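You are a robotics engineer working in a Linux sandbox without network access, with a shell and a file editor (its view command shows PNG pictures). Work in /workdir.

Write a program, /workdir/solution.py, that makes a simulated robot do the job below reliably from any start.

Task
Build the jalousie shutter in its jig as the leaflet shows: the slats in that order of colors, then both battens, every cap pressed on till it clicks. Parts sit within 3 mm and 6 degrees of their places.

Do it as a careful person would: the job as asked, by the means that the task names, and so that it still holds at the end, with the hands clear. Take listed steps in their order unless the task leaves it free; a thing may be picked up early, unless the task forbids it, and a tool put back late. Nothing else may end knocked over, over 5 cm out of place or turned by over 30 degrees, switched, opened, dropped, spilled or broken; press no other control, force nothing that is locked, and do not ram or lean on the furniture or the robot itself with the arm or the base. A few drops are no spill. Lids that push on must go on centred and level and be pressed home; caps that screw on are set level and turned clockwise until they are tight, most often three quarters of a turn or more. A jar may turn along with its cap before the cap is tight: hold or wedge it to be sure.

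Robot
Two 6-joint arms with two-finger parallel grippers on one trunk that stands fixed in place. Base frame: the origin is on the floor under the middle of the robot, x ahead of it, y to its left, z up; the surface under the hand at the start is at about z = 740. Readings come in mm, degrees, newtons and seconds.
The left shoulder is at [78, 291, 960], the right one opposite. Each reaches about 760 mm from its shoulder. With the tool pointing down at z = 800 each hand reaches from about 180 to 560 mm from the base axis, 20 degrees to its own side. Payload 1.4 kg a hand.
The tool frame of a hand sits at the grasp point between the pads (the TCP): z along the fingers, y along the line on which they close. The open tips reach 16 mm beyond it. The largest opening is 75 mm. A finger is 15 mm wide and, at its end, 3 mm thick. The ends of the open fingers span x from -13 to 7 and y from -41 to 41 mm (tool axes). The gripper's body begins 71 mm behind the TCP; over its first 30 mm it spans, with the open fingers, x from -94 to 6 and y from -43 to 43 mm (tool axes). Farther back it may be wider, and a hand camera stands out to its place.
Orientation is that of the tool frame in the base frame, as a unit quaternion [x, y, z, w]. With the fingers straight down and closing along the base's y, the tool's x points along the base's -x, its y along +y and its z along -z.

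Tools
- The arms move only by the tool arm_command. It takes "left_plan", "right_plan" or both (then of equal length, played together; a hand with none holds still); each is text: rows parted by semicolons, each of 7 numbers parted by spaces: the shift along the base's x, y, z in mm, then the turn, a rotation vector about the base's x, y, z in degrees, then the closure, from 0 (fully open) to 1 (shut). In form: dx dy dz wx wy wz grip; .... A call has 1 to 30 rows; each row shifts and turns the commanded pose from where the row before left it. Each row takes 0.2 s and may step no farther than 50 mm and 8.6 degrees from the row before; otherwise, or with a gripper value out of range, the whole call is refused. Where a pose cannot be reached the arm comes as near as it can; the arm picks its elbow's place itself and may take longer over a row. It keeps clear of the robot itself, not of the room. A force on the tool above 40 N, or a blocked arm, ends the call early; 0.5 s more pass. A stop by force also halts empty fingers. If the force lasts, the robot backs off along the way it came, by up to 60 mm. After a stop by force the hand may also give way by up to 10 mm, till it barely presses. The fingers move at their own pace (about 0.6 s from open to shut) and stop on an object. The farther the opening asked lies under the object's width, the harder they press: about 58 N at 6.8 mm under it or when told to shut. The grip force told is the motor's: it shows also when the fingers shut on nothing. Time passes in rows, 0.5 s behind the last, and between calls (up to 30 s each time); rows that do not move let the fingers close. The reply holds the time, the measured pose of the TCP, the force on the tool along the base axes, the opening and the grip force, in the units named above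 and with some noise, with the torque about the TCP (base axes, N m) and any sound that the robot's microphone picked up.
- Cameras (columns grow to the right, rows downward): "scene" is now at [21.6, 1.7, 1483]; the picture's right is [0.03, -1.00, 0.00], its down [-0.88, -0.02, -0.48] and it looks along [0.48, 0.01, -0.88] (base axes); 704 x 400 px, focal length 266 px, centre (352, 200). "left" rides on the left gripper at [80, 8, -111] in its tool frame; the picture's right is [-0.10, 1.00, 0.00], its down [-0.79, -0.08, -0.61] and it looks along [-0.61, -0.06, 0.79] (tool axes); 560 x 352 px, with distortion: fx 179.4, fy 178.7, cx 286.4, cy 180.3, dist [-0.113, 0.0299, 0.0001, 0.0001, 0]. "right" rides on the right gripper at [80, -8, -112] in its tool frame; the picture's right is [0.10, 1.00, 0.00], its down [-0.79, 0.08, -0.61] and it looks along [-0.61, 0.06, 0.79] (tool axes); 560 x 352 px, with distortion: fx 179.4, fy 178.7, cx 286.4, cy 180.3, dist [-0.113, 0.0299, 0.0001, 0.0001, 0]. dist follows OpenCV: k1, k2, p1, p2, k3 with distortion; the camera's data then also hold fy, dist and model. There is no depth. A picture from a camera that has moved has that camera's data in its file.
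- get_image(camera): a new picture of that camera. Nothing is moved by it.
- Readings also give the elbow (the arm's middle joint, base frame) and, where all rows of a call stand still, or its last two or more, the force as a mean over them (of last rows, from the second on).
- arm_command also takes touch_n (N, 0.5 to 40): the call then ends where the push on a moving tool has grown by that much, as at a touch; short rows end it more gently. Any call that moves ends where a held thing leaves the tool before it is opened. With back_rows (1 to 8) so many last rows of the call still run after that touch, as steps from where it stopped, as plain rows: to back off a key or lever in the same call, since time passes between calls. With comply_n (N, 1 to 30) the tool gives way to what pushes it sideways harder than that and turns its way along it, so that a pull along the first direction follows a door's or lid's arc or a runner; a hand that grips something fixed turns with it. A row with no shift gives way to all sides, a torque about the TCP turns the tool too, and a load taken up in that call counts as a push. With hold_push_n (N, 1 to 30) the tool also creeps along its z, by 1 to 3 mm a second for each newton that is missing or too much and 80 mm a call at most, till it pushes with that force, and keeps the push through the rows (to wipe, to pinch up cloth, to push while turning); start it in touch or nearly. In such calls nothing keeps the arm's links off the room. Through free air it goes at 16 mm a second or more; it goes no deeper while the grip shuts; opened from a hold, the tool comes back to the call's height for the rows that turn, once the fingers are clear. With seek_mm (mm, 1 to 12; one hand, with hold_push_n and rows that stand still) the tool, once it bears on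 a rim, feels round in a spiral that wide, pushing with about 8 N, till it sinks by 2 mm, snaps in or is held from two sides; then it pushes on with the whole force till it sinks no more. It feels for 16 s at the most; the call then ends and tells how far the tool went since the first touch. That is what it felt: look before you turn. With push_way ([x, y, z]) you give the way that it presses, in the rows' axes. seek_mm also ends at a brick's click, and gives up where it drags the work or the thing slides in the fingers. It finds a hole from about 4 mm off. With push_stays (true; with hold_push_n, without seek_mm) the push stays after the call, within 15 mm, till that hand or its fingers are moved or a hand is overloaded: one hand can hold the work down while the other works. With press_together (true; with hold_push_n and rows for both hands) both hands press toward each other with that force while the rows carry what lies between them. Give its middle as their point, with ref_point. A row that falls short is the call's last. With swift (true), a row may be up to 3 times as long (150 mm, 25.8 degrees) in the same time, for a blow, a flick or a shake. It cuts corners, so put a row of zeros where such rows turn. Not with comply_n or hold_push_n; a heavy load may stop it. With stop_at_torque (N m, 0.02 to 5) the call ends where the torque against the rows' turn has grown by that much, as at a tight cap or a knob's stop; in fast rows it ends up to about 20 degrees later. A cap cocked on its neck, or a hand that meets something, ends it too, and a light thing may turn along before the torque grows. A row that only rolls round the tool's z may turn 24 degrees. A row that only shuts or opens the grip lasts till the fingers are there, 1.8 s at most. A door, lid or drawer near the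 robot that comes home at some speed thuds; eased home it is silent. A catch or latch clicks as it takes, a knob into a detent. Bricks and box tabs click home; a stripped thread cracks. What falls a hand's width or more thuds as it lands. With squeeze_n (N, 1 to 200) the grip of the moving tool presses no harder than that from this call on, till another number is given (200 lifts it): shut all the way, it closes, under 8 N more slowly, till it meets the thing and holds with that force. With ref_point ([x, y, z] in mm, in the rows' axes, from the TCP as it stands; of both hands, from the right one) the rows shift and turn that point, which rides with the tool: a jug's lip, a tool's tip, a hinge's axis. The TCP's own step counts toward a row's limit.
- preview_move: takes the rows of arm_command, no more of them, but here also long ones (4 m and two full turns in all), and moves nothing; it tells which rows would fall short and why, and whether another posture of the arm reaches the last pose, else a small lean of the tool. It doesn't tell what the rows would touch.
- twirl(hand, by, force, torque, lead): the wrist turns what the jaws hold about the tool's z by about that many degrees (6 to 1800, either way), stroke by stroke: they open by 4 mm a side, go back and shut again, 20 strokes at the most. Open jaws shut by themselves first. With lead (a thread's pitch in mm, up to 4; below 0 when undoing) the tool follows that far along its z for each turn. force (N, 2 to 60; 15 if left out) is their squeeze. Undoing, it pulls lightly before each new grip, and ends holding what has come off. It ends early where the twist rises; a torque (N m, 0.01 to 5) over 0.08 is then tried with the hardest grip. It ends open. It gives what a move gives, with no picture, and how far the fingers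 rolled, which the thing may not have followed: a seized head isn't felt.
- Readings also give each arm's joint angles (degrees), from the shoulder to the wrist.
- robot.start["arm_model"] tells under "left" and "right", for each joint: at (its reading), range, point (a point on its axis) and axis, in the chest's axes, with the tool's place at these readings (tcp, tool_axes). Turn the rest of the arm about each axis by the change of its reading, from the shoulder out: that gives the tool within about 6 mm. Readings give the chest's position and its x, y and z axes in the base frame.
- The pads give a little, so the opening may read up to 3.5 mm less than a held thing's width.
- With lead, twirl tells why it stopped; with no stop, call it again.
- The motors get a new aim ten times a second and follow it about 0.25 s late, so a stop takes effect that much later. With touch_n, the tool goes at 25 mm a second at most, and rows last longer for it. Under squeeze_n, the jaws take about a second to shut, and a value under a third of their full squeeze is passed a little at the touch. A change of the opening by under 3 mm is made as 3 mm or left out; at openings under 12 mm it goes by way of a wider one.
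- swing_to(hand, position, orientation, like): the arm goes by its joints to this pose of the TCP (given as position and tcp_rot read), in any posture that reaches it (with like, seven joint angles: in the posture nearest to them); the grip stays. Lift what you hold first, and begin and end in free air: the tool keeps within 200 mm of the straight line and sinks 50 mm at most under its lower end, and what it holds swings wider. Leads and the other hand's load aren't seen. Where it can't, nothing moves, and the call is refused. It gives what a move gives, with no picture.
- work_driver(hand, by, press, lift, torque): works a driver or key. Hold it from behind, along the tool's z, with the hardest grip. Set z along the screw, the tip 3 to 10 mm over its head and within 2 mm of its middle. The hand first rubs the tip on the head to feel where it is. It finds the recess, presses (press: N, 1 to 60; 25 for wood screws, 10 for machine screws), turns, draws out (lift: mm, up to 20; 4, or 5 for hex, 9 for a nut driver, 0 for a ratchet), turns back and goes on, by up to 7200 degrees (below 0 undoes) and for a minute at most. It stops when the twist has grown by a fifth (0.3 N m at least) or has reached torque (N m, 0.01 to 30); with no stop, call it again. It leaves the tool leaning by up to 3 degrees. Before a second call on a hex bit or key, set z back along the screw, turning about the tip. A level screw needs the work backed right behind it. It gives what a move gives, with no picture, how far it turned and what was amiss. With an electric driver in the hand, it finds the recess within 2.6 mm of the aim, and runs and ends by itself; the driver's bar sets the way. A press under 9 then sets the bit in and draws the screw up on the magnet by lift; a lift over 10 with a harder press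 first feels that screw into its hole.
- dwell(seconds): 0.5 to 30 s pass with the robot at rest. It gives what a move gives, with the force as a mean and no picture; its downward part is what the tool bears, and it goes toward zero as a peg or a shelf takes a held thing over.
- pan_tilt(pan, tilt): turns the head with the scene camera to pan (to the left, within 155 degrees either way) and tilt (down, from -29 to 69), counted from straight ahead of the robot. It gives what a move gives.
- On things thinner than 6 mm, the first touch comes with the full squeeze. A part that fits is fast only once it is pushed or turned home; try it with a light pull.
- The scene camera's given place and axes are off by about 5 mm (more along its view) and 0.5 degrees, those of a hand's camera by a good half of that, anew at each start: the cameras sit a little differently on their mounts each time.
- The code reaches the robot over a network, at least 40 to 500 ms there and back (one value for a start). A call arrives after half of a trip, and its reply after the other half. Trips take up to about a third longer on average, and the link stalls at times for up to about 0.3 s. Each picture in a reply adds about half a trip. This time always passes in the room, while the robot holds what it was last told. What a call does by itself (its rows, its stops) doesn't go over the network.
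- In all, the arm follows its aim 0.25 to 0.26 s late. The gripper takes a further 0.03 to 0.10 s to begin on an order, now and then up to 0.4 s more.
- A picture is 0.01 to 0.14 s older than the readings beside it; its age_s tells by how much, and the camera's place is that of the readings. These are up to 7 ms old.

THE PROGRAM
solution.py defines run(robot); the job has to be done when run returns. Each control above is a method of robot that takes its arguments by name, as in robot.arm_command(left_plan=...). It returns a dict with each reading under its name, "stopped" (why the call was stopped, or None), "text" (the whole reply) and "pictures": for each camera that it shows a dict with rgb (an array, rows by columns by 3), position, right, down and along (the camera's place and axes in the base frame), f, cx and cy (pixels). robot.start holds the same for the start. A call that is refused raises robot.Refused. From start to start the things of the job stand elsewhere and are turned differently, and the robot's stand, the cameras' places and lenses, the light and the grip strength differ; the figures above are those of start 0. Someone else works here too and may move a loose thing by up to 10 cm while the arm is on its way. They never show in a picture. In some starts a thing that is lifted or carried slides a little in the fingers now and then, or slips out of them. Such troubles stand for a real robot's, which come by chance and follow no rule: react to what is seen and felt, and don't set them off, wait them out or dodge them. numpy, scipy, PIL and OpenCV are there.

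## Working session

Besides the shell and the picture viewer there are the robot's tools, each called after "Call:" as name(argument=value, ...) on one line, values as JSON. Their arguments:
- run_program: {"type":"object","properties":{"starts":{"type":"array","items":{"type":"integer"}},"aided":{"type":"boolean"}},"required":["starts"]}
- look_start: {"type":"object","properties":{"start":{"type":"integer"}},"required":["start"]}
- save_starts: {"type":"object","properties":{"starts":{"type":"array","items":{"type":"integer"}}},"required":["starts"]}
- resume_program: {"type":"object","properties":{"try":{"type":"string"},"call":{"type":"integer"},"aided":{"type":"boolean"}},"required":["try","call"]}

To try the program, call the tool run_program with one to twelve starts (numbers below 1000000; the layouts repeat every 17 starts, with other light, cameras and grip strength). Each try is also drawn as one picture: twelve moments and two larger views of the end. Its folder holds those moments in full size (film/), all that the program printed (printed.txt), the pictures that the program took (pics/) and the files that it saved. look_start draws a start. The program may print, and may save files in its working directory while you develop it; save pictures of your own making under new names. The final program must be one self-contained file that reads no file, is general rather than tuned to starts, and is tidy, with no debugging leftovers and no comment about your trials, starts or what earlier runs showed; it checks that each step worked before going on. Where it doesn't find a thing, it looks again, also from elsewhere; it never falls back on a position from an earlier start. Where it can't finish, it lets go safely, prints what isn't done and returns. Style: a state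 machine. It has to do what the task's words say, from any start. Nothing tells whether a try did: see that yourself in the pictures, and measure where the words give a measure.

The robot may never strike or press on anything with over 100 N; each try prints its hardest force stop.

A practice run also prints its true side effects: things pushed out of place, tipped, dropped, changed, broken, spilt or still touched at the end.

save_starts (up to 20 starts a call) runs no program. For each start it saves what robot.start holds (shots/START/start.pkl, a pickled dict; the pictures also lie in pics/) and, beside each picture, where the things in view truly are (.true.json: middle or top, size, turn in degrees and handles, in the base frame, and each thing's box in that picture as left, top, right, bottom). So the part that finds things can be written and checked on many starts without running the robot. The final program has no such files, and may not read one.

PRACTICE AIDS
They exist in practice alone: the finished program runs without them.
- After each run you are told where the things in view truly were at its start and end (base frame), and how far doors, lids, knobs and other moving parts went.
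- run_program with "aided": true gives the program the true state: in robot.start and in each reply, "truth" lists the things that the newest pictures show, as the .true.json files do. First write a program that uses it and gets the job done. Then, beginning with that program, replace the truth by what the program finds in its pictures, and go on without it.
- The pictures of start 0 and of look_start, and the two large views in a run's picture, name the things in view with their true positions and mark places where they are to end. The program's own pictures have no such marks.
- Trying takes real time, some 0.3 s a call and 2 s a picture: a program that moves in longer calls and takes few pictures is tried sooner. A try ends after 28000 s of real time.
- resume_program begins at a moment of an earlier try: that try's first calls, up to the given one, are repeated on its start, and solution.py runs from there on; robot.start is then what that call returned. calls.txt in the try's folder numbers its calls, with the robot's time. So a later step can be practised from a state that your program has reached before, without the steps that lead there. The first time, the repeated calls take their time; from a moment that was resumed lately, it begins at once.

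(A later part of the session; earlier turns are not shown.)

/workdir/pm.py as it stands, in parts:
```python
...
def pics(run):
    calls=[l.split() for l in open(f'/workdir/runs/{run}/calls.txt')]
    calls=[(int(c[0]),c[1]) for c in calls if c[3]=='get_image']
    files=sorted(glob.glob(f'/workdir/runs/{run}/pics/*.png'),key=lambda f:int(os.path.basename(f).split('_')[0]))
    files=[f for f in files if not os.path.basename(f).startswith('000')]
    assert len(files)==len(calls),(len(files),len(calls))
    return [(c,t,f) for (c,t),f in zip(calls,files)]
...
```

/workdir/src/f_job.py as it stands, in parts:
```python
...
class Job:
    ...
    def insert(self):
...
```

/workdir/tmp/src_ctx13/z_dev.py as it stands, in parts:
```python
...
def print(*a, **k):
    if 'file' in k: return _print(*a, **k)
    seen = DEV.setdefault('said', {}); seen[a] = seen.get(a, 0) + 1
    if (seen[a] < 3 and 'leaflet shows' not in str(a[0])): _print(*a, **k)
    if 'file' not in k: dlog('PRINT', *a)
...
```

```bash
cd /workdir && sed -n 1,330p src/f_job.py
```

```text
# ---------------------------------------------------------------- looking, travelling and gripping

HEAD_TURNS = ((0.0, 52.0), (-25.0, 60.0), (25.0, 60.0))
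TIP_FORCE, PRESSES = 11.0, (10.0, 17.0, 24.0, 30.0, 36.0)
HARD_TO_GET = 3.5


class Crew:
    """The head and the two arms at work on the bench."""

    def __init__(self, robot):
        self.link, self.chance = Link(robot), np.random.default_rng(1)
        self.arms = [Arm(self.link, 'left'), Arm(self.link, 'right')]
        self.bench, self.planner, self.oriented = None, None, {}

    def other(self, arm):
        return self.arms[arm is self.arms[0]]

    def things(self):
        return self.bench.things() + [arm.part for arm in self.arms if arm.part]

    def overview(self, pan, tilt):
        if norm(np.array(self.link.readings['head pan, tilt']) - (pan, tilt)) > 1:
            self.link.call('pan_tilt', pan=pan, tilt=tilt)
        picture = self.link.picture('scene')
        robot = [thing for arm in self.arms for thing in arm.body() + [arm.part] if thing]
        return View(Lens(picture), camera_pose(picture), robot, picture['rgb'])

    def take_stock(self):
        """Finds the loose parts anew with the head's camera, and gives its view."""
        view = self.overview(*HEAD_TURNS[0])
        self.bench.steady(view)
        self.bench.loose = []
        self.bench.take_stock(view)
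        return view

    def view(self, arm, rgb):
        pose = arm.calibration.camera(arm.joints, arm.sense)
        return View(arm.lens, pose, arm.body()[:3] + self.other(arm).body(), rgb)

    def orient(self, arm, rgb):
        """Corrects an arm's calibration by what its camera shows of the frame; tells whether it could."""
        view, things = self.view(arm, rgb), self.things()
        pairs, doubt = [(view, mark) for mark in self.bench.landmarks()], arm.calibration.doubt(arm.joints, arm.sense)
        if sum(len(Edges(view, thing, things).points) for _, thing in pairs) < 25:
            return False
        lost = blur(view, pairs, things, doubt) > 5
        if lost:
            turn_to_frame(view, self.bench.frame, things, 8)
            doubt = doubt / 4
        fit = best_fit(view, pairs, things, doubt, 0.8, 30 if lost else 4)
        if fit.count < 20 or fit.share < (0.72 if lost else 0.45):
            return False
        arm.learn(fit)
        return True

    def look(self, arm):
        rgb = arm.snap()
        if arm.order is not self.oriented.get(arm) and self.orient(arm, rgb):
            self.oriented[arm] = arm.order
        return self.view(arm, rgb)

    def go(self, arm, goals, wanted=15):
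        """Takes an arm to the first of these angles that it can get to."""
        for goal in goals:
            route = self.planner.route(arm, goal, wanted)
            if route is not None:
                return arm.sweep_through(route)
        raise Trouble(f'the {arm.name} arm finds no free way')

    def go_to(self, arm, pose):
        angles, slack = arm.calibration.solve(pose)
        if slack < 0:
            raise Trouble(f'the {arm.name} arm cannot reach its pose')
        self.go(arm, [angles])

    def park(self, arm):
        if norm(arm.aim - PARKED) > 25:
            self.go(arm, [PARKED, *PARKED + 20 * unit(self.chance.normal(size=(12, 6)))])
        arm.opening = arm.opening if arm.part else FULL_OPENING

    def park_both(self):
        with contextlib.suppress(Trouble):
            self.park(self.arms[0])
        for arm in reversed(self.arms):
            self.park(arm)

    def calibrate(self, arm):
        """Looks at the frame from several sides, to find how the camera sits and how the joints err."""
        arm.calibration = Calibration(arm.side)
        arm.restart()
        middle, shots = self.bench.frame.place() + (0, 0, 30), []
        spots = self.planner.viewpoints(arm, middle, (220, 400), 47, self.planner.obstacles(arm), 150)
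        while len(spots) and len(shots) < 7:
            seen = np.array([shot[0] for shot in shots] or [spots.mean(0)])
            novelty = norm((spots[:, None] - seen) * (2, 1.5, 1, 1, 1, 0.6)).min(1)
            index = novelty.argmax() if shots else novelty.argmin()
            route, spots = self.planner.route(arm, spots[index], 40), np.delete(spots, index, 0)
            if route is not None:
                arm.sweep_through(route)
                rgb = arm.snap()
                shots.append((arm.joints, arm.sense, rgb))
        self.go(arm, [PARKED], 40)
        parked = arm.snap(), arm.joints, arm.sense
        arm.calibration.find_mount(arm.lens, [shot[2] for shot in shots] + [parked[0]])
        for _ in range(2):
            missed = []
            for arm.joints, arm.sense, rgb in shots:
                arm.calibration.travel(np.full(6, 90.0))
                if not self.orient(arm, rgb):
                    missed.append((arm.joints, arm.sense, rgb))
            shots = missed
        arm.calibration.travel(np.full(6, 90.0))
        arm.joints, arm.sense = parked[1:]
        arm.aim = arm.turning_point = arm.angles()
        if len(shots) > 2:
            raise Trouble(f'the {arm.name} camera does not find the frame')

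    def locate(self, part, views, covariances, enough=0.8):
        """Fits a part to these views within ever wider bounds; if they do not show it, leaves it and gives None."""
        start, best, pairs = part.pose, None, [(view, part) for view in views]
        for rank, covariance in enumerate(covariances):
            if best is None or best.merit < enough:
                part.pose = start
                fit = best_fit(part, pairs, self.things(), covariance, 0.8, 8 + 10 * rank)
                best = fit if best is None or (fit.merit > best.merit + 0.04 and fit.surprise < 3.5) else best
        seen = best.count >= 8 and best.share >= 0.55
        part.pose = best.pose if seen else start
        return best if seen else None

    def look_around(self, part, arms):
        """Views of a resting part, each by one of these arms and from another side."""
        views, known = [], 0.0
        for arm in arms:
            self.park(self.other(arm))
            self.go(arm, self.planner.lookouts(arm, part, [], self.other(arm).body(), known))
            views.append(self.look(arm))
            known = known + self.planner.insight(arm, arm.aim, FULL_OPENING, part, [])
        return views

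    def in_sight(self, part, view):
        return len(Edges(view, part, self.things()).points) >= 12

    def spot(self, part, view, *sizes):
        """Finds a resting part again, by about these sizes from where it was; its holder moves with it."""
        start = part.pose
        fit = self.locate(part, [view], [spread(part, (size, size, 1, 0.3, 0.3, 0.4 * size)) for size in sizes], 0.6)
        if fit and isinstance(part, Slat) and part.stands():
            for thing in self.bench.holders + self.bench.loose:
                if isinstance(thing, Holder) or (isinstance(thing, Slat) and thing.stands() and thing is not part):
                    thing.pose = part.pose @ inverse(start) @ thing.pose
        return fit

    def close_on(self, arm, part, grip, way):
        """Brings a hand that stands off along a way onto a part, eases off if its tips bear on something, and shuts."""
        tool = part.pose @ grip.poses[0]
        arm.settle(tool, way)
        if isinstance(part, Cap) and arm.lag(way) > 3.0:
            arm.bias = np.zeros(6)
            raise Trouble('the hand does not get down to the cap')
        if arm.reading('force') @ way < -TIP_FORCE:
            arm.line(shift(*-way) @ tool, 1.0)
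        width = arm.set_jaws(0.0)
        if not -4.5 < width - grip.widths[0] < 2.5:
            arm.set_jaws(grip.widths[0] + GAPE)
            raise Trouble(f'the grip missed the part and shut to {width:.0f} mm')
        arm.part, arm.grip, arm.width, arm.unseen = part, grip.poses[0], grip.widths[0], 0

    @staticmethod
    def let_go(arm, length=WITHDRAWAL):
        """Opens a hand a little and draws it straight back."""
        arm.part, arm.haven = None, None
        arm.set_jaws(arm.width + LET_GO)
        arm.width = 0.0
        arm.line(arm.tool() @ shift(z=-length), 6)

    @staticmethod
    def draw_back(arm):
        """Takes a hand back to where its close work began, with its part if it still holds one."""
        if not arm.holds():
            arm.part, arm.width = None, 0.0
            if arm.opening == 0:
                arm.set_jaws(arm.reading('grip_width') + LET_GO)
        haven, arm.haven = arm.haven, None
        if haven is not None and gap(arm.tool(), haven)[0] > 5:
            arm.line(haven, 5)

    def bear_down(self, arm, way, forces):
        """Pushes harder step by step until something clicks; sliding off or an overload ends it, too."""
        start = arm.tool()
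        with contextlib.suppress(Trouble):
            for force in forces:
                if not self.link.clicked and norm(np.cross(difference(start, arm.tool())[:3], way)) < force / 3:
                    arm.follow([arm.aim], push=force * way)
            arm.follow([arm.aim])

    def put_down(self, arm, tool):
        """Lowers a hand to a pose at which what it holds rests on the table, and lets go."""
        self.go_to(arm, shift(z=25.0) @ tool)
        arm.settle(shift(z=8.0) @ tool, UPRIGHT, 2.0)
        arm.line(shift(z=-2.0) @ tool, 2)
        self.bench.loose.append(arm.part)
        self.let_go(arm)

    def measure(self, arm, cameras, size):
        """Finds with these arms' cameras how a part, which may have slid by about `size`, sits in the fingers."""
        views, part, pad = [self.look(each) for each in cameras], arm.part, arm.tool() @ shift(*PAD)
        bounds = ((size, 1.2, 1.5 * size), (6, 3, 9), (12, 6, 18))
        if isinstance(part, Cap):
            bounds = ((size, 1.2, 0.6 * size), (2.5, 2, 6))
            for view in views:
                self.sight_on(view, min(self.bench.pins, key=lambda pin: norm(pin.place() - part.place())))
        covariances = [spread(part, (slide, 0.8, slide, roll, swivel, roll), pad) for slide, roll, swivel in bounds]
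        if arm not in cameras:
            covariances = [each + spread(part, (size,) * 3 + (0.5,) * 3) for each in covariances]
        if not self.locate(part, views, covariances, 0.55 if isinstance(part, Cap) else 0.8):
            arm.unseen += 1
            raise Trouble('the part is not seen in the hand')
        arm.grip, arm.unseen = inverse(part.pose) @ arm.tool(), 0

    def sight_on(self, view, pin):
        """Turns a view a little, so that it shows a pin just where it is."""
        start = view.pose
        fit = best_fit(view, [(view, pin)], self.things(), spread(view, (0.01,) * 3 + (0.45, 0.45, 0.01)), 0.8, 10)
        if fit.count < 5 or fit.share < 0.55:
            view.pose = start

    def refine(self, arm, watcher, size):
        """Makes a small correction to a held part's pose; tells whether a hand's camera shows it well enough."""
        seen = self.locate(arm.part, [self.look(watcher)], [spread(arm.part, (size,) * 3 + (0.3 * size,) * 3)])
        arm.grip = inverse(arm.part.pose) @ arm.tool() if seen else arm.grip
        return seen is not None

    def outlooks(self):
        """Yields views of the bench from elsewhere: with the head turned, then from the hands."""
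        for pan, tilt in HEAD_TURNS[1:]:
            view = self.overview(pan, tilt)
            self.bench.steady(view)
            yield view
        for arm in self.arms:
            for x, y in grid((700, 550, 350), (100, 400)):
                spot = np.array([x, -arm.side * y, TABLE])
                angles = self.planner.viewpoints(arm, spot, (250, 380), 30, self.planner.obstacles(arm), 40)
                eyes = (arm.calibration.frames(angles)[:, 6] @ arm.calibration.mount)[:, :3, 3]
                self.go(arm, np.vstack([angles[np.argsort(norm((eyes - spot)[:, :2]))], PARKED]))
                yield self.look(arm)
            self.park(arm)


# ---------------------------------------------------------------- the job

class Job:
    """The state machine: each state is a method that returns the next state.

    find_bench > calibrate > read_leaflet, and then for each berth:
        survey > (search) > choose > (examine) > pick > carry > present > align,
        then insert > check for a slat or a batten, or press > snap for a cap;
    and at last finish.
    From carry a part may first go through rake or hand_over, or back to the table by relay, set_down or put_aside.
    A part that is not seen to be home leads to inspect and push_home, one that has fallen on others to retrieve,
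    and a cap that does not click to regrip or tug.
    A step that fails leads to recover, and too many failures at one berth lead to give_up.
    """
    SETBACKS, ROUNDS = 15, 25

    def __init__(self, robot):
        self.crew = Crew(robot)
        self.calibrated, self.votes, self.todo, self.stranded, self.fallen = [], 0.0, None, [], []
        self.part = self.arm = self.grip = self.berth = self.target = self.aimed = None
        self.stroke, self.swap, self.doubted = None, None, np.inf
        self.setbacks = self.rounds = self.tries = self.entries = self.drift = self.rakes = self.regrips = 0
        self.state = self.find_bench

    def run(self):
        while self.state:
            self.step()

    def step(self):
        try:
            self.state = self.state()
        except (Trouble, ValueError, cv2.error) as trouble:
            self.state = self.setback(trouble, self.recover)

    def setback(self, what, remedy):
        print(f'{self.state.__name__}: {what}')
        self.setbacks += 1
        return remedy if self.setbacks <= self.SETBACKS else self.give_up

    def replan(self):
        crew = self.crew
        crew.planner = Planner(crew.arms, crew.bench, crew.chance, 0.15 * self.setbacks)

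    def find_bench(self):
        crew = self.crew
        for arm in crew.arms:
            arm.sweep_through([PARKED])
        view = crew.overview(*HEAD_TURNS[self.setbacks % len(HEAD_TURNS)])
        crew.bench = Bench(view)
        crew.bench.take_stock(view)
        self.votes = crew.bench.read_order(view)
        self.replan()
        return self.calibrate

    def calibrate(self):
        for arm in self.crew.arms:
            if arm not in self.calibrated:
                self.crew.calibrate(arm)
                self.calibrated.append(arm)
        return self.read_leaflet

    def read_leaflet(self):
        crew, bench, leaflet = self.crew, self.crew.bench, self.crew.bench.leaflet
        panel = carry(leaflet.pose, np.array([[0.0, -155.0, 65.0]]))[0]
        arm = crew.arms[(int(panel[Y] < 0) + self.setbacks) % 2]
        angles = crew.planner.viewpoints(arm, panel, (230, 380), 30, crew.planner.obstacles(arm), 60)
        eyes = (arm.calibration.frames(angles)[:, 6] @ arm.calibration.mount)[:, :3, 3]
        crew.go(arm, angles[np.argsort(norm(eyes - (panel - 230 * leaflet.pose[:3, X])))])
        view = crew.look(arm)
        best_fit(leaflet, [(view, leaflet)], crew.things(), spread(leaflet, (3, 3, 2, 0.3, 0.5, 0.7)), 0.7, 8)
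        self.votes = self.votes + 2 * bench.read_order(view)
        order = [SLAT_COLOURS[index] for index in self.votes.argmax(1)]
        if sorted(order) != sorted(SLAT_COLOURS * 2):
            raise Trouble('the order of the colours is not clear')
        print('the leaflet shows, from the right:', ', '.join(order))
        self.todo, self.setbacks = berths(bench.frame, order), 0
        return self.survey

    def survey(self):
```

```bash
cd /workdir && sed -n 330,860p src/f_job.py
```

```text
    def survey(self):
        crew = self.crew
        crew.park_both()
        self.rounds += 1
        if not self.todo or self.rounds > self.ROUNDS:
            return self.give_up if self.todo else self.finish
        self.berth, self.target = self.todo[0], None
        view, colour = crew.take_stock(), self.berth.colour
        if self.berth.kind is not Cap and len(self.stock(colour)) < self.needed(colour):
            self.fallen = list(crew.bench.find_propped(view, colour))
        return self.retrieve if self.fallen else self.search if self.lacking() else self.choose

    def retrieve(self):
        """Finds out with both hands how a part lies that seems to have fallen on other things; it is taken first."""
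        crew, fallen, self.fallen = self.crew, self.fallen, []
        for part in fallen:
            crew.bench.loose.append(part)
            views = crew.look_around(part, crew.arms)
            crew.park_both()
            bounds = [spread(part, (6, 4, 4, roll, 2, 2), part.pose) for roll in (3, 10, 25)]
            if crew.locate(part, views, bounds):
                self.replan()
                choice = crew.planner.first_grip([part], self.berth)
                if choice is None:
                    raise Trouble('the fallen part cannot be gripped')
                self.part, self.arm, self.grip = choice
                return self.pick
            crew.bench.loose.remove(part)
        return self.search if self.lacking() else self.choose

    def needed(self, colour):
        return sum(berth.colour == colour for berth in self.todo)

    def lacking(self):
        """The colour of a part that is wanted and not in sight; all caps are looked for before the battens go on."""
        if not self.stock(self.berth.colour):
            return self.berth.colour
        wants_caps = self.berth.kind is Batten and self.setbacks < 3
        return 'brass' if wants_caps and len(self.stock('brass')) < len(PINS) else None

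    def stock(self, colour):
        """The loose parts of a colour: as many as are still needed, and less clear ones after setbacks."""
        parts = [part for part in self.crew.bench.loose if part.colour == colour]
        return parts[:self.needed(colour) + self.setbacks // 2]

    def search(self):
        """Looks from elsewhere for another part that might do."""
        bench, colour = self.crew.bench, self.lacking() or self.berth.colour
        known, bench.mirages = self.stock(colour), bench.mirages[-1:] if self.setbacks % 2 else []
        for view in self.crew.outlooks():
            bench.take_stock(view)
            if self.stock(colour) != known:
                return self.choose
        raise Trouble(f'a {colour} part is not in sight')

    def choose(self):
        """Chooses a part and a grip. Caps that the battens would shut off are brought nearer before these go on."""
        self.replan()
        planner, parts = self.crew.planner, self.stock(self.berth.colour)
        caps = self.stock('brass') if self.berth.kind is Batten else []
        self.stranded = [cap for cap in caps if planner.fetching(cap) > HARD_TO_GET]
        errand = planner.errand(self.stranded, 12.0 if self.setbacks < 3 else 3.0)
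        choice = None if errand or not self.stranded else planner.rake_grip(parts, self.stranded)
        errand = errand or (None if choice else planner.errand(self.stranded))
        if errand:
            self.berth, *choice = errand
        choice = choice or planner.first_grip(parts, self.berth)
        if choice is None:
            return self.setback(f'no grip brings a part to {self.berth.name}', self.search)
        self.part, self.arm, self.grip = choice
        return self.examine if self.berth.kind is Cap else self.pick

    def examine(self):
        """Looks at the chosen cap from two sides; one that has fallen over is first set upright."""
        crew, cap = self.crew, self.part
        self.arm.opening = FULL_OPENING
        views = crew.look_around(cap, [self.arm] * 2)
        crew.spot(cap, views[-1], 3.0, 8.0)
        find_attitude(cap, views, crew.things())
        self.find(views[-1], 1.5, 5.0)
        if not cap.stands():
            errand = crew.planner.errand([cap])
            if errand is None:
                raise Trouble('the fallen cap cannot be gripped')
            self.berth, self.part, self.arm, self.grip = errand
        return self.pick

    def find(self, view, *sizes):
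        """Finds the chosen part again in a view that should show it.

        A long part's sides fit wherever it has been pushed along its length; if its ends are not seen as well,
        its place has to be confirmed from above.
        """
        crew, part = self.crew, self.part
        if crew.in_sight(part, view):
            fit = crew.spot(part, view, *sizes)
            if not fit:
                crew.bench.mirages.append(part.place())
                raise Trouble('the part is not where it was seen')
            if fit.support < 0.1 and not isinstance(part, Cap) and norm(part.place() - self.doubted) > 12:
                self.doubted = part.place()
                raise Trouble('the ends of the part are not seen where they should be')

    def pick(self):
        crew, arm, part = self.crew, self.arm, self.part
        crew.park(crew.other(arm))
        arm.opening, crew.link.clicked = FULL_OPENING, False
        self.tries = self.entries = self.drift = self.rakes = self.regrips = 0
        crew.go_to(arm, shift(z=STAND_OFF + 10) @ self.best_turn())
        view = crew.look(arm)
        self.find(view, 3.0, 8.0)
        for thing in crew.bench.loose:
            if thing is not part and not isinstance(thing, Slat) and norm(thing.place() - part.place()) < 220:
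                crew.spot(thing, view, 2.5)
        tool = self.best_turn()
        arm.opening = min(self.grip.widths[0] + GAPE, FULL_OPENING)
        crew.go_to(arm, shift(z=STAND_OFF - 10) @ tool)
        arm.settle(shift(z=18.0) @ tool, UPRIGHT, 3.0)
        self.find(crew.look(arm), 1.5, 5.0)
        crew.close_on(arm, part, self.grip, UPRIGHT)
        crew.bench.loose.remove(part)
        arm.line(shift(z=STAND_OFF) @ arm.tool(), 6)
        arm.haven = None
        return self.carry

    def best_turn(self):
        """Takes the part as turned by the symmetry that suits the chosen grip best, and gives the tool's pose."""
        costs = self.crew.planner.picking(self.arm, self.part, self.grip)[0]
        if not np.isfinite(costs.min()):
            raise Trouble('the part cannot be gripped as planned')
        self.part.pose = self.part.pose @ SYMMETRIES[type(self.part)][costs.argmin()]
        return self.part.pose @ self.grip.poses[0]

    def held(self):
        return Grips(self.arm.grip, self.arm.width, 0.0)

    def carry(self):
        """Decides how the held part goes on."""
        arm, planner = self.arm, self.crew.planner
        if self.berth is not self.todo[0]:
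            return self.set_down
        self.stranded = [cap for cap in self.stranded if self.rakes < 4 and planner.fetching(cap) > HARD_TO_GET]
        for cap in self.stranded:
            strokes = list(planner.raking(arm, cap, self.part, self.held(), 1))
            if strokes:
                self.stroke = (cap, *min(strokes, key=lambda stroke: stroke[0])[2:])
                return self.rake
        self.stranded = []
        direct, weary = planner.placing(arm, self.berth, self.held()).min(), self.tries >= 3
        if self.berth.kind is Cap:
            return self.present if np.isfinite(direct) and not weary else self.relay
        if arm.unseen >= 3:
            return self.put_aside
        self.swap = None if direct < 5 and not weary else planner.hand_over(arm, self.berth, 1)
        if np.isfinite(direct) and (self.swap is None or (direct < self.swap[0] + 1 and not weary)):
            return self.present
        if self.swap is None or self.swap[0] > LAST_RESORT:
            self.swap = planner.hand_over(arm, self.berth, 2) or self.swap
        if self.swap is None:
            remedy = self.put_aside if self.setbacks % 3 == 2 else self.carry
            return self.setback('the part cannot be passed on', remedy)
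        return self.hand_over

    def rake(self):
        """Draws a cap nearer with the side of the held batten."""
        crew, arm, (cap, end, stroke) = self.crew, self.arm, self.stroke
        start, drawn = shift(*-stroke) @ end, shift(*stroke - RUN_UP * unit(stroke))
        self.rakes += 1
        crew.go_to(arm, shift(z=STAND_OFF) @ start @ arm.grip)
        crew.refine(arm, arm, 2.0)
        arm.settle(start @ arm.grip, UPRIGHT, 4.0)
        arm.haven = None
        arm.line(end @ arm.grip, 4)
        arm.line(shift(*-12 * unit(stroke)) @ end @ arm.grip, 4)
        arm.line(shift(z=STAND_OFF) @ arm.tool(), 6)
        arm.haven, cap.pose = None, drawn @ cap.pose
        crew.park_both()
        crew.take_stock()
        self.stranded = self.stock('brass')
        return self.carry

    def hand_over(self):
        crew, giver, taker, part = self.crew, self.arm, self.crew.other(self.arm), self.part
        (_, grip, meeting), known_grip = self.swap, giver.grip
        crew.park(taker)
        crew.go_to(giver, meeting @ giver.grip)
        crew.go(taker, crew.planner.lookouts(taker, part, giver.body(), giver.body()))
        crew.measure(giver, [taker], 3.0)
        if not crew.planner.can_meet(giver, grip, part.pose, 2):
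            raise Trouble('the part does not sit in the hand as planned')
        crew.go_to(taker, part.pose @ grip.poses[0] @ shift(z=-STAND_OFF - 15))
        for back, size in ((STAND_OFF + 15, 3.0), (24, 1.5)):
            tool = part.pose @ grip.poses[0]
            taker.settle(tool @ shift(z=-back), tool[:3, Z], 3.0)
            if not crew.refine(giver, taker, size) and back > STAND_OFF:
                giver.grip = known_grip
                raise Trouble('the taking hand does not see the part where it should be')
            taker.opening = grip.widths[0] + GAPE
        crew.close_on(taker, part, grip, tool[:3, Z])
        self.arm, taker.haven, self.tries, self.entries = taker, None, 0, 0
        crew.let_go(giver, STAND_OFF + 15)
        crew.park(giver)
        return self.carry

    def relay(self):
        """Chooses a spot on the table from which the held cap can be taken anew."""
        planner = self.crew.planner
        costs = {spot: cost + planner.placing(self.arm, spot, self.held()).min()
                 for spot, cost in planner.relays(self.berth)}
        if not np.isfinite(min(costs.values(), default=np.inf)):
            return self.put_aside
        self.berth = min(costs, key=costs.get)
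        return self.set_down

    def set_down(self):
        crew, arm = self.crew, self.arm
        crew.park(crew.other(arm))
        costs = crew.planner.placing(arm, self.berth, self.held())[0, :, 0]
        if not np.isfinite(costs.min()):
            return self.put_aside
        crew.put_down(arm, self.berth.targets[costs.argmin()] @ arm.grip)
        return self.survey

    def put_aside(self):
        """Puts a part down wherever it can be, to take it anew."""
        self.crew.park(self.crew.other(self.arm))
        self.crew.put_down(self.arm, self.crew.planner.resting(self.arm))
        return self.survey

    def present(self):
        """Holds the part before its berth, and brings the other hand's camera to watch."""
        crew, arm, berth, watcher = self.crew, self.arm, self.berth, self.crew.other(self.arm)
        self.tries += 1
        self.target = berth.targets[crew.planner.placing(arm, berth, self.held())[0].min(1).argmin()]
        lengths = berth.entry + 3, berth.entry + 25, self.release()
        poses = np.array([berth.short_of(self.target, length) for length in lengths])
        crew.park(watcher)
        crew.go_to(arm, poses[1] @ arm.grip)
        crew.go(watcher, crew.planner.watching(arm, poses))
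        crew.measure(arm, [watcher, arm], 2.5)
        self.release()
        return self.align

    def release(self):
        """How far from home the part is best let go, as it now sits in the hand."""
        costs = self.crew.planner.placing(self.arm, self.berth, self.held())[0]
        costs = costs[gap(self.berth.targets, self.target)[1].argmin()]
        if not np.isfinite(costs.min()):
            raise Trouble('the hand has no room with the part as it sits')
        return self.berth.releases[costs.argmin()]

    def align(self):
        """Lines the part up just before its berth; after a blocked entry it aims a little to one side."""
        crew, arm, berth = self.crew, self.arm, self.berth
        radius = (0.45 if berth.kind is Cap else 0.8) * np.sqrt(self.entries)
        aside = berth.home[:3, :3] @ turn(Z, 137.5 * self.entries)[:3, Y] * radius - 0.7 * self.drift
        poised = shift(*aside) @ berth.short_of(self.target, berth.entry + 3)
        arm.settle(poised @ arm.grip, berth.way, 0.9)
        for _ in range(3):
            crew.measure(arm, [crew.other(arm), arm], 1.0)
            self.release()
            miss = berth.aside(self.part.pose, poised)
            if miss > 0.7 or abs(berth.behind(self.part.pose, poised)) > 2.5:
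                arm.settle(poised @ arm.grip, berth.way, 0.5)
            if miss < 1.2:
                break
        self.entries += 1
        self.aimed = shift(*aside) @ self.target
        return self.press if berth.kind is Cap else self.insert

    def insert(self):
        crew, arm, berth = self.crew, self.arm, self.berth
        for length in berth.stops:
            arm.line(berth.short_of(self.aimed, length) @ arm.grip, 1.5)
            if arm.lag(berth.way) > 6.5:
                raise Trouble(f'{berth.name} does not go in')
        if not self.has_entered():
            self.swing_in()
            if not self.has_entered():
                raise Trouble(f'{berth.name} has not gone in at both ends')
        arm.line(berth.short_of(self.target, self.release()) @ arm.grip, 3)
        crew.let_go(arm)
        return self.check

    def has_entered(self):
        self.crew.measure(self.arm, [self.crew.other(self.arm), self.arm], 1.5)
        return self.berth.behind(self.part.pose, self.target) < 0.82 * self.berth.entry

    def swing_in(self):
        """Swings the part to and fro about its deeper end, so that the other end finds its way in."""
        ends = carry(self.part.pose, grid((-0.72, 0.72), (0,), (0,)) * self.part.SOLID.extent)
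        pivot = shift(*ends[(ends @ self.berth.way).argmax()])
        tool = inverse(pivot) @ self.berth.short_of(self.target, self.berth.stops[-1]) @ self.arm.grip
        for angle in (2.0, -2.0, 0.0):
            self.arm.line(moved(pivot, np.r_[0, 0, 0, angle * self.berth.way]) @ tool, 1.0)

    def press(self):
        """Lowers the cap over its pin. If it catches there it is aimed anew, and at last nudged."""
        crew, arm, berth = self.crew, self.arm, self.berth
        arm.line(berth.short_of(self.aimed, 3.0) @ arm.grip, 1.0)
        if arm.lag(berth.way) > 1.8 and self.entries % 4:
            self.drift = (self.part.place() - self.aimed[:3, 3]) * (1, 1, 0)
            return self.align
        arm.line(self.aimed @ arm.grip, 1.0)
        if arm.lag(berth.way) > 4.2:
            crew.bear_down(arm, berth.way, PRESSES[:1])
            if not crew.link.clicked and not self.is_on_pin():
                return self.tug
        return self.snap

    def is_on_pin(self):
        """Tells whether the hand has come down over the pin, and the cap is not seen to have stayed behind."""
        berth, cap = self.berth, self.part
        if max(berth.behind(cap.pose, self.target), berth.aside(cap.pose, self.target)) > 4.2:
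            return False
        with contextlib.suppress(Trouble):
            return self.has_entered()
        return True

    def snap(self):
        """Presses the cap till it clicks."""
        crew, arm, berth = self.crew, self.arm, self.berth
        crew.bear_down(arm, berth.way, PRESSES)
        if not crew.link.clicked or berth.behind(self.part.pose, self.target) > 6:
            crew.link.clicked = False
            return self.regrip if self.regrips < 2 and self.is_on_pin() else self.tug
        self.accept()
        crew.let_go(arm)
        return self.survey

    def regrip(self):
        """Takes the cap anew on its pin, a little higher up, since the fingertips may have met the batten first."""
        crew, arm, berth, cap = self.crew, self.arm, self.berth, self.part
        print(f'regrip: {berth.name} has not clicked')
        self.regrips += 1
        grip = Grips(shift(z=2.0) @ arm.grip, arm.width, 0.0)
        arm.part, cap.pose = None, berth.short_of(self.target, 2.0)
        arm.set_jaws(arm.width + LET_GO)
        crew.close_on(arm, cap, grip, berth.way)
        arm.line(self.target @ arm.grip, 1.0)
        return self.snap

    def tug(self):
        """Tries the cap with a light pull; one that jams on its pin would lift the frame, so it has to stay on."""
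        arm, berth = self.arm, self.berth
        arm.line(berth.short_of(self.aimed, 13.0) @ arm.grip, 2)
        if arm.lag(-berth.way) < 6:
            raise Trouble(f'{berth.name} has not gone onto its pin')
        arm.line(self.aimed @ arm.grip, 2)
        if self.regrips < 2:
            return self.regrip
        self.crew.let_go(arm)
        return self.inspect

    def accept(self):
        """Counts the part as fitted."""
        self.part.pose, self.target, self.setbacks, self.rounds = self.berth.home, None, 0, 0
        self.crew.bench.add_fitted(self.part)
        self.todo.pop(0)

    def find_in_berth(self, views):
        """Finds the part on its way into its berth; tells whether it is there."""
        part, berth, fits = self.part, self.berth, []
        pairs = [(view, part) for view in views]
        for share in (0.0, 0.15, 0.4, 0.7):
            part.pose = berth.short_of(self.target, share * berth.entry)
            covariance = spread(part, (1, 1, 2.5, 1, 1.5, 1), part.pose)
            fits.append(best_fit(part, pairs, self.crew.things(), covariance, 0.75, 4))
            if fits[-1].share > 0.75:
                break
        fit = max(fits, key=lambda fit: fit.count * fit.share)
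        part.pose = fit.pose
        return fit.count > 12 and fit.share > 0.45 and berth.aside(part.pose, self.target) < 5

    def is_home(self):
        if self.berth.kind is Cap:
            return self.crew.link.clicked
        return self.berth.behind(self.part.pose, self.target) < 2.5

    def check(self):
        if not (self.find_in_berth([self.crew.look(arm) for arm in self.crew.arms]) and self.is_home()):
            return self.inspect
        self.accept()
        return self.survey

    def inspect(self):
        """Looks at the berth again, from each side, with the hands out of the way."""
        self.crew.park_both()
        self.part.pose = self.target
        views = self.crew.look_around(self.part, self.crew.arms)
        self.crew.park_both()
        if not self.find_in_berth(views):
            self.target = None
            raise Trouble(f'{self.berth.name} is not in its place')
        if not self.is_home():
            return self.setback(f'{self.berth.name} is not home', self.push_home)
        self.accept()
        return self.survey

    def push_home(self):
        """Pushes, with shut fingers, the end of the part that is farthest from home."""
        crew, berth, part = self.crew, self.berth, self.part
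        ends = grid((0.0,) if berth.kind is Cap else (-0.5, 0.0, 0.5), (0,), (1,)) * berth.kind.SOLID.extent
        ends = carry(inverse(self.target) @ berth.home, ends)
        points, homes = carry(part.pose, ends), carry(self.target, ends)
        lags = (homes - points) @ berth.way
        end = lags.argmax() if np.ptp(lags) > 1.5 else len(ends) // 2
        self.arm, tool = crew.planner.poking(part, homes[end], berth.way, lags[end] + 20)
        self.arm.opening = 0.0
        crew.go_to(self.arm, berth.short_of(tool, lags[end] + 20))
        crew.look(self.arm)
        self.arm.settle(berth.short_of(tool, lags[end] + 4), berth.way)
        self.arm.line(tool, 1.5)
        crew.bear_down(self.arm, berth.way, PRESSES if berth.kind is Cap else PRESSES[:1])
        self.arm.line(self.arm.haven, 5)
        return self.inspect

    def recover(self):
        crew = self.crew
        for arm in sorted(crew.arms, key=Arm.holds):
            crew.draw_back(arm)
        if crew.bench is None:
            return self.find_bench
        self.replan()
        if self.todo is None:
            return self.calibrate
        if self.arm and self.arm.part:
            return self.carry
        return self.survey if self.target is None else self.inspect

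    def give_up(self):
        crew = self.crew
        for arm in crew.arms * 2:
            with contextlib.suppress(Trouble, ValueError):
                crew.draw_back(arm)
                if arm.part:
                    crew.put_down(arm, crew.planner.resting(arm))
                if crew.planner:
                    crew.park(arm)
        print('not done:', ', '.join(berth.name for berth in self.todo) if self.todo else 'the shutter')

    @staticmethod
    def finish():
        print('the shutter is built')


def run(robot):
    Job(robot).run()
```

```bash
cd /workdir && ls runs/043_start281/pics | sed -n '1,4p;330,420p' | tr '\n' ' '; cat pm.py; ls tmp | tr '\n' ' '; cat src/z_dev.py | head -120; cat build.py
```

```text
000_left.json 000_left.png 000_right.json 000_right.png 552_right.png 553_left.json 553_left.png 563_scene.json 563_scene.png 565_left.json 565_left.png 567_left.json 567_left.png 569_left.json 569_left.png 572_left.json 572_left.png 578_right.json 578_right.png 579_left.json 579_left.png 585_right.json 585_right.png 586_left.json 586_left.png 603_scene.json 603_scene.png 605_right.json 605_right.png 607_right.json 607_right.png 609_right.json 609_right.png 612_right.json 612_right.png 618_left.json 618_left.png 619_right.json 619_right.png 622_left.json 622_left.png 623_right.json 623_right.png 640_scene.json 640_scene.png 642_right.json 642_right.png 644_right.json 644_right.png 646_right.json 646_right.png 649_right.json 649_right.png 655_scene.json 655_scene.png 657_right.json 657_right.png 659_right.json 659_right.png 661_right.json 661_right.png 664_right.json 664_right.png 672_scene.json 672_scene.png 674_scene.json 674_scene.png 676_scene.json 676_scene.png 678_left.json 678_left.png 680_left.json 680_left.png 682_left.json 682_left.png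 685_left.json 685_left.png 688_left.json 688_left.png 690_left.json 690_left.png 693_right.json 693_right.png 695_right.json 695_right.png 697_right.json 697_right.png 699_right.json 699_right.png 701_right.json 701_right.png 703_right.json 703_right.png 707_scene.json 707_scene.png # pm.py RUN from to [cols scale] : montage of the pictures taken by calls from..to -> tmp/z.png
import sys,glob,os
from PIL import Image, ImageDraw
def pics(run):
    calls=[l.split() for l in open(f'/workdir/runs/{run}/calls.txt')]
    calls=[(int(c[0]),c[1]) for c in calls if c[3]=='get_image']
    files=sorted(glob.glob(f'/workdir/runs/{run}/pics/*.png'),key=lambda f:int(os.path.basename(f).split('_')[0]))
    files=[f for f in files if not os.path.basename(f).startswith('000')]
    assert len(files)==len(calls),(len(files),len(calls))
    return [(c,t,f) for (c,t),f in zip(calls,files)]
if __name__=='__main__':
    run,a,b=sys.argv[1],int(sys.argv[2]),int(sys.argv[3]); cols=int(sys.argv[4]) if len(sys.argv)>4 else 3; k=float(sys.argv[5]) if len(sys.argv)>5 else .75
    ims=[]
    for c,t,f in pics(run):
        if a<=c<=b:
            im=Image.open(f).convert('RGB'); im=im.crop((72,20,632,372)) if 'scene' in f else im.rotate(180)
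            im=im.resize((int(560*k),int(352*k)),Image.BICUBIC); ImageDraw.Draw(im).text((3,3),f'{c} {t}s '+f.split('_')[-1][:-4],fill=(255,255,0)); ims.append(im)
    w,h=ims[0].size; W=Image.new('RGB',(w*cols,h*((len(ims)+cols-1)//cols)))
    for i,im in enumerate(ims): W.paste(im,((i%cols)*w,(i//cols)*h))
    W.save('/workdir/tmp/z.png')
D.pkl D2.pkl a.txt a1.txt a2.txt after.txt b.txt b67.npy ba0.py before.txt bright.py capsum.py ck.py common.py dark.py draw.py e1.py e2.py e3.py e4.py e5.py e6.py ed.py ed0.py ends.png ends.py final_v1.py final_v2.py final_v3.py final_v4.py fing.py fit1.py fit2.py fit3.py grips.py ims.pkl lag.py lay.py m0.png m1.png m2.png o1.pkl o1.txt o2.pkl o2.txt o3.txt r1.txt r2.txt reach.py regress.py s230.png s233.png s234.png s235.png s236.png s241.png s244.png s258.png s262.png scenes.py src_019 src_021 src_027b src_ctx11 src_ctx12 src_ctx13 src_ctx4 src_ctx5 src_ctx6 src_ctx8 stiff.py t1.py t10.py t11.py t12.py t13.py t14.py t15.py t16.py t17.py t2.py t20.py t21.py t22.py t23.py t24.py t25.py t3.py t30.py t31.py t32.py t33.py t4.py t40.py t41.py t42.py t43.py t44.py t45.py t46.py t47.py t48.py t49.py t5.py t50.py t51.py t52.py t53.py t54.py t55.py t56.py t57.py t58.py t59.py t6.py t60.py t61.py t62.py t63.py t64.py t65.py t66.py t67.py t68.py t69.py t7.py t70.py t71.py t72.py t73.py t74.py t75.py t76.py t77.py t78.py t79.py t8.py t80.py t81.py t82.py t83.py t84.py t9.py x1.py x2.py x5.py x6.py x7.py x8.py x9.py z.png 

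# ================================================================ DEV ONLY
import pickle, time, os, sys, traceback
np.set_printoptions(suppress=True, linewidth=220, precision=2)
DEV = dict(calls=0, log=None, n=0, job=None, t0=time.time(), truth={}, t=0.0)
def dlog(*a):
    if DEV['log'] is None: DEV['log'] = open('dev.txt', 'w')
    print('[%d %.0fs/%.0fs]' % (DEV['calls'], DEV['t'], time.time() - DEV['t0']), *a, file=DEV['log'], flush=True)
def _overlay(view, edge_list, text, k=2):
    im = cv2.resize(np.clip(view.rgb, 0, 255).astype(np.uint8)[..., ::-1], None, fx=k, fy=k, interpolation=cv2.INTER_CUBIC)
    im = np.ascontiguousarray(im)
    for e in edge_list:
        for p, o, t in zip(e.pixels, e.offsets / e.tolerances * .7, e.trust):
            c = tuple(int(round(v * 16)) for v in (p + .5) * k - .5)
            cv2.circle(im, c, 20, (0, 255, 0) if t > 0.25 and abs(o) < 0.8 else (255, 0, 255), -1, cv2.LINE_AA, 4)
    if im.shape[1] != 704 * k: im = np.ascontiguousarray(im[::-1, ::-1])
    cv2.putText(im, text, (4, 18), 0, .6, (0, 255, 255), 1)
    return im
_best_fit = best_fit
def best_fit(mover, pairs, things, covariance, enough, tries):
    start = mover.pose
    fit = _best_fit(mover, pairs, things, covariance, enough, tries)
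    DEV['n'] += 1
    kind = type(pairs[0][1]).__name__
    d = difference(start, fit.pose)
    each = [(int(((np.abs(e.offsets) < 1.15 * e.tolerances) & (e.trust > .25)).sum()), len(e.points)) for e in fit.edges if len(e.points)]
    text = 'f%03d %s n=%d share=%.2f merit=%.2f' % (DEV['n'], kind, fit.count, fit.share, fit.merit)
    dlog('   ', text, each, 'moved', d, 'sd', np.sqrt(np.diag(fit.covariance)))
    os.makedirs('ov', exist_ok=True)
    saved = [(v, v.rgb, v.hue, v.saturation, v.shades) for v in dict.fromkeys(v for v, _ in pairs)]
    for v, *_ in saved: v.rgb, v.hue, v.saturation, v.shades = None, None, None, {}
    with open('ov/f%03d.pkl' % DEV['n'], 'wb') as f: _Pickler(f).dump((mover, start, pairs, things, covariance, DEV.get('last_truth')))
    for v, *rest in saved: v.rgb, v.hue, v.saturation, v.shades = rest
    views = list(dict.fromkeys(v for v, _ in pairs))
    cv2.imwrite('ov/f%03d.jpg' % DEV['n'], np.vstack([_overlay(v, [e for e in fit.edges if e.view is v], text) for v in views]), [1, 88])
    return fit
_call, _picture = Link.call, Link.picture
def _note_truth(r):
    for t in r.get('truth') or []:
        DEV['truth'].setdefault(t['name'], {})[tuple(t['centre'])] = (DEV['calls'], t)
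def call(self, control, **kw):
    DEV['calls'] += 1
    try: r = _call(self, control, **kw)
    except Trouble as e:
        dlog('REFUSED', control, kw, e); raise
    DEV['t'] = r['t']
    known = ('t:', 'left_', 'right_', 'chest', 'head', 'left joints', 'right joints')
    extra = [l for l in r['text'].split('\n') if not l.startswith(known)]
    if any('leant' in l for l in extra): print(DEV['job'].state.__name__, 'LEANT')
    side = 'left' if 'left_plan' in kw or kw.get('hand') == 'left' else 'right'
    rows = kw.get(side + '_plan', '').count(';') + 1
    dlog('      call', control, side, rows, {k: v for k, v in kw.items() if 'plan' not in k and k not in ('position', 'orientation', 'hand')} or '', 'F', r[side + '_force'], 'w', r[side + '_grip_width'], r['stopped'] or '', extra or '')
    return r
def picture(self, camera):
    DEV['calls'] += 1
    r = self.ask('get_image', camera=camera)
    DEV['last_truth'] = r.get('truth')
    dlog('      picture', camera)
    DEV.setdefault('pics', {})[r['pictures'][camera]['rgb'][::16, ::16].tobytes()] = (DEV['calls'], camera)
    return r['pictures'][camera]
Link.call, Link.picture = call, picture
_view_init = View.__init__
def view_init(self, lens, pose, parts, rgb=None):
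    _view_init(self, lens, pose, parts, rgb)
    if rgb is not None: self.source = DEV.get('pics', {}).get(rgb[::16, ::16].tobytes())
View.__init__ = view_init
_send = Arm.send
def send(self, orders, **k):
    before = self.joints
    r = _send(self, orders, **k)
    with open('moves.pkl', 'ab') as f:
        pickle.dump(dict(call=DEV['calls'], name=self.name, state=DEV['job'].state.__name__, orders=solve_joints(self.side, np.array(orders))[0], before=before, joints=self.joints, sense=self.sense, held=self.part is not None, read=self.reading('joint angles'), force=self.reading('force')), f)
    return r
Arm.send = send
_settle = Arm.settle
def settle(self, pose, *a, **k):
    r = _settle(self, pose, *a, **k)
    dlog('    settled', self.name, difference(pose, self.tool()), 'q', self.joints.round())
    return r
Arm.settle = settle
_line = Arm.line
def line(self, pose, *a, **k):
    r = _line(self, pose, *a, **k)
    dlog('    line end', self.name, difference(pose, self.tool()))
    return r
Arm.line = line
_locate = Crew.locate
def locate(self, part, views, *a):
    r = _locate(self, part, views, *a)
    job = DEV['job']
    rel = part.place() - self.bench.frame.place()
    msg = ''
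    T = DEV.get('last_truth') or []
    F = DEV.setdefault('F', None)
    for t in T:
        if t['name'] == 'shutter frame' and F is None: F = DEV['F'] = np.r_[t['centre'][:2], TABLE]
    key = {Slat: 'slat', Batten: 'batten', Cap: 'cap'}[type(part)]
    c = [np.array(t['centre']) - F for t in T if t['name'].endswith(key)] if F is not None else []
    if c:
        rel = carry(inverse(self.bench.frame.pose), part.place()[None])[0]
        msg = 'truth err %s' % (rel - min(c, key=lambda p: norm(p - rel))).round(1)
    if job.target is not None and job.state.__name__ in ('present', 'insert', 'check', 'press', 'align', 'push_home'):
        msg += ' in berth axes %s' % difference(np.eye(4), inverse(job.berth.home) @ part.pose @ inverse(job.target) @ job.berth.home)
    dlog('    locate', bool(r), rel.round(1), msg)
    return r
Crew.locate = locate
_find_attitude = find_attitude
def find_attitude(cap, views, things):
    DEV['n'] += 1
    saved = [(v, v.rgb, v.hue, v.saturation, v.shades) for v in views]
    for v, *_ in saved: v.rgb, v.hue, v.saturation, v.shades = None, None, None, {}
    with open('ov/f%03d.pkl' % DEV['n'], 'wb') as f: _Pickler(f).dump((cap, cap.pose, [(v, cap) for v in views], things, None, DEV.get('last_truth')))
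    for v, *rest in saved: v.rgb, v.hue, v.saturation, v.shades = rest
    _find_attitude(cap, views, things)
    cv2.imwrite('ov/f%03d.jpg' % DEV['n'], np.vstack([_overlay(v, [Edges(v, cap, things).search(1.5)], '') for v in views]), [1, 88])
    dlog('    f%03d attitude' % DEV['n'], cap.pose[:3, Z], [t['centre'] for t in DEV.get('last_truth') or [] if t['name'].endswith('cap') and norm(t['centre'] - cap.place()) < 30])
class _Pickler(pickle.Pickler):
    def persistent_id(self, obj):
        if obj is DEV['robot']: return ('robot',)
import sys,glob
args=dict(a.split('=',1) for a in sys.argv[1:] if '=' in a)
src=''.join(open(f).read() for f in sorted(glob.glob('/workdir/src/[a-h]_*.py')))
if 'final' not in sys.argv:
    src+='\nRESUME, STOP, PATCH = %r, %r, %r\n'%(args.get('resume') and '/workdir/runs/'+args['resume'],args.get('stop'),args.get('patch'))+open('/workdir/src/z_dev.py').read()
    if 'extra' in args: src+=open(args['extra']).read()
compile(src,'solution.py','exec')
open('/workdir/solution.py','w').write(src); print(len(src.split('\n')),'lines')
```

```bash
cd /workdir && python3 pm.py 043_start281 480 622 6 0.55; python3 - <<'E'
import sys
sys.path.insert(0,'/workdir')
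from pm import pics
print([(c,f.split('/')[-1]) for c,t,f in pics('043_start281') if 440<=c<=622])
E
sed -n 120,200p src/z_dev.py
```

```text
[(441, '489_left.png'), (442, '490_right.png'), (445, '493_left.png'), (446, '494_right.png'), (448, '497_left.png'), (449, '498_right.png'), (461, '510_scene.png'), (463, '512_right.png'), (465, '514_right.png'), (467, '516_right.png'), (470, '519_right.png'), (481, '530_scene.png'), (484, '533_left.png'), (486, '535_left.png'), (488, '537_left.png'), (491, '540_left.png'), (497, '546_right.png'), (498, '547_left.png'), (503, '552_right.png'), (504, '553_left.png'), (513, '563_scene.png'), (515, '565_left.png'), (517, '567_left.png'), (519, '569_left.png'), (522, '572_left.png'), (528, '578_right.png'), (529, '579_left.png'), (535, '585_right.png'), (536, '586_left.png'), (552, '603_scene.png'), (554, '605_right.png'), (556, '607_right.png'), (558, '609_right.png'), (561, '612_right.png'), (567, '618_left.png'), (568, '619_right.png'), (571, '622_left.png'), (572, '623_right.png'), (588, '640_scene.png'), (590, '642_right.png'), (592, '644_right.png'), (594, '646_right.png'), (597, '649_right.png'), (603, '655_scene.png'), (605, '657_right.png'), (607, '659_right.png'), (609, '661_right.png'), (612, '664_right.png'), (620, '672_scene.png'), (622, '674_scene.png')]
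        if obj is DEV['robot']: return ('robot',)
        if isinstance(obj, type) and globals().get(obj.__name__) is obj and obj.__module__ == Job.__module__: return ('class', obj.__name__)
class _Unpickler(pickle.Unpickler):
    def persistent_load(self, key):
        return DEV['robot'] if key[0] == 'robot' else globals()[key[1]]
_step = Job.step
def step(self):
    name = self.state.__name__
    os.makedirs('ck', exist_ok=True)
    try:
        with open('ck/%d.pkl' % DEV['calls'], 'wb') as f: _Pickler(f).dump((self, DEV['n'], DEV.get('F')))
    except Exception as e: dlog('no checkpoint', e)
    dlog('STATE', name, getattr(self.berth, 'name', ''), getattr(self.arm, 'name', ''))
    if STOP and eval(STOP): self.state = None; return
    state = self.state
    def guarded():
        try: return state()
        except (ValueError, cv2.error): dlog(traceback.format_exc()); raise
    guarded.__name__ = name; self.state = guarded
    _step(self)
    if name in ('check', 'inspect'): dlog('   verdict', self.state.__name__)
    if name in ('choose', 'examine') and self.state in (self.pick, self.examine):
        P = self.grip.poses[0]
        dlog('   chose', self.arm.name, self.part.place().round(), 'pad', carry(P, PAD[None])[0].round(), 'z', P[:3, 2], 'cost', self.grip.costs)
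    if name in ('survey', 'find_bench', 'rake', 'search') and self.crew.bench:
        dlog('   stock', ' '.join('%s%s' % (p.colour[:2], carry(inverse(self.crew.bench.frame.pose), p.place()[None])[0].round().astype(int).tolist()) for p in self.crew.bench.loose))
    if name == 'calibrate':
        for arm in self.crew.arms: dlog('   calibration', arm.name, 'mount', difference(MOUNTS[arm.side], arm.calibration.mount), '\n', arm.calibration.state)
Job.step = step
_print = print
def print(*a, **k):
    if 'file' in k: return _print(*a, **k)
    seen = DEV.setdefault('said', {}); seen[a] = seen.get(a, 0) + 1
    if (seen[a] < 3 and 'leaflet shows' not in str(a[0])): _print(*a, **k)
    if 'file' not in k: dlog('PRINT', *a)
def run(robot):
    DEV['robot'] = robot
    if RESUME:
        with open(RESUME, 'rb') as f: job, DEV['n'], DEV['F'] = _Unpickler(f).load()
        DEV['calls'] = int(os.path.basename(RESUME)[:-4])
        if PATCH: exec(PATCH)
    else: job = Job(robot)
    DEV['job'] = job
    try: job.run()
    except Exception:
        dlog(traceback.format_exc()); _print(traceback.format_exc()[-700:])
    _print('real %.0f s, robot %.0f s, calls %d' % (time.time() - DEV['t0'], DEV['t'], DEV['calls']))
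```

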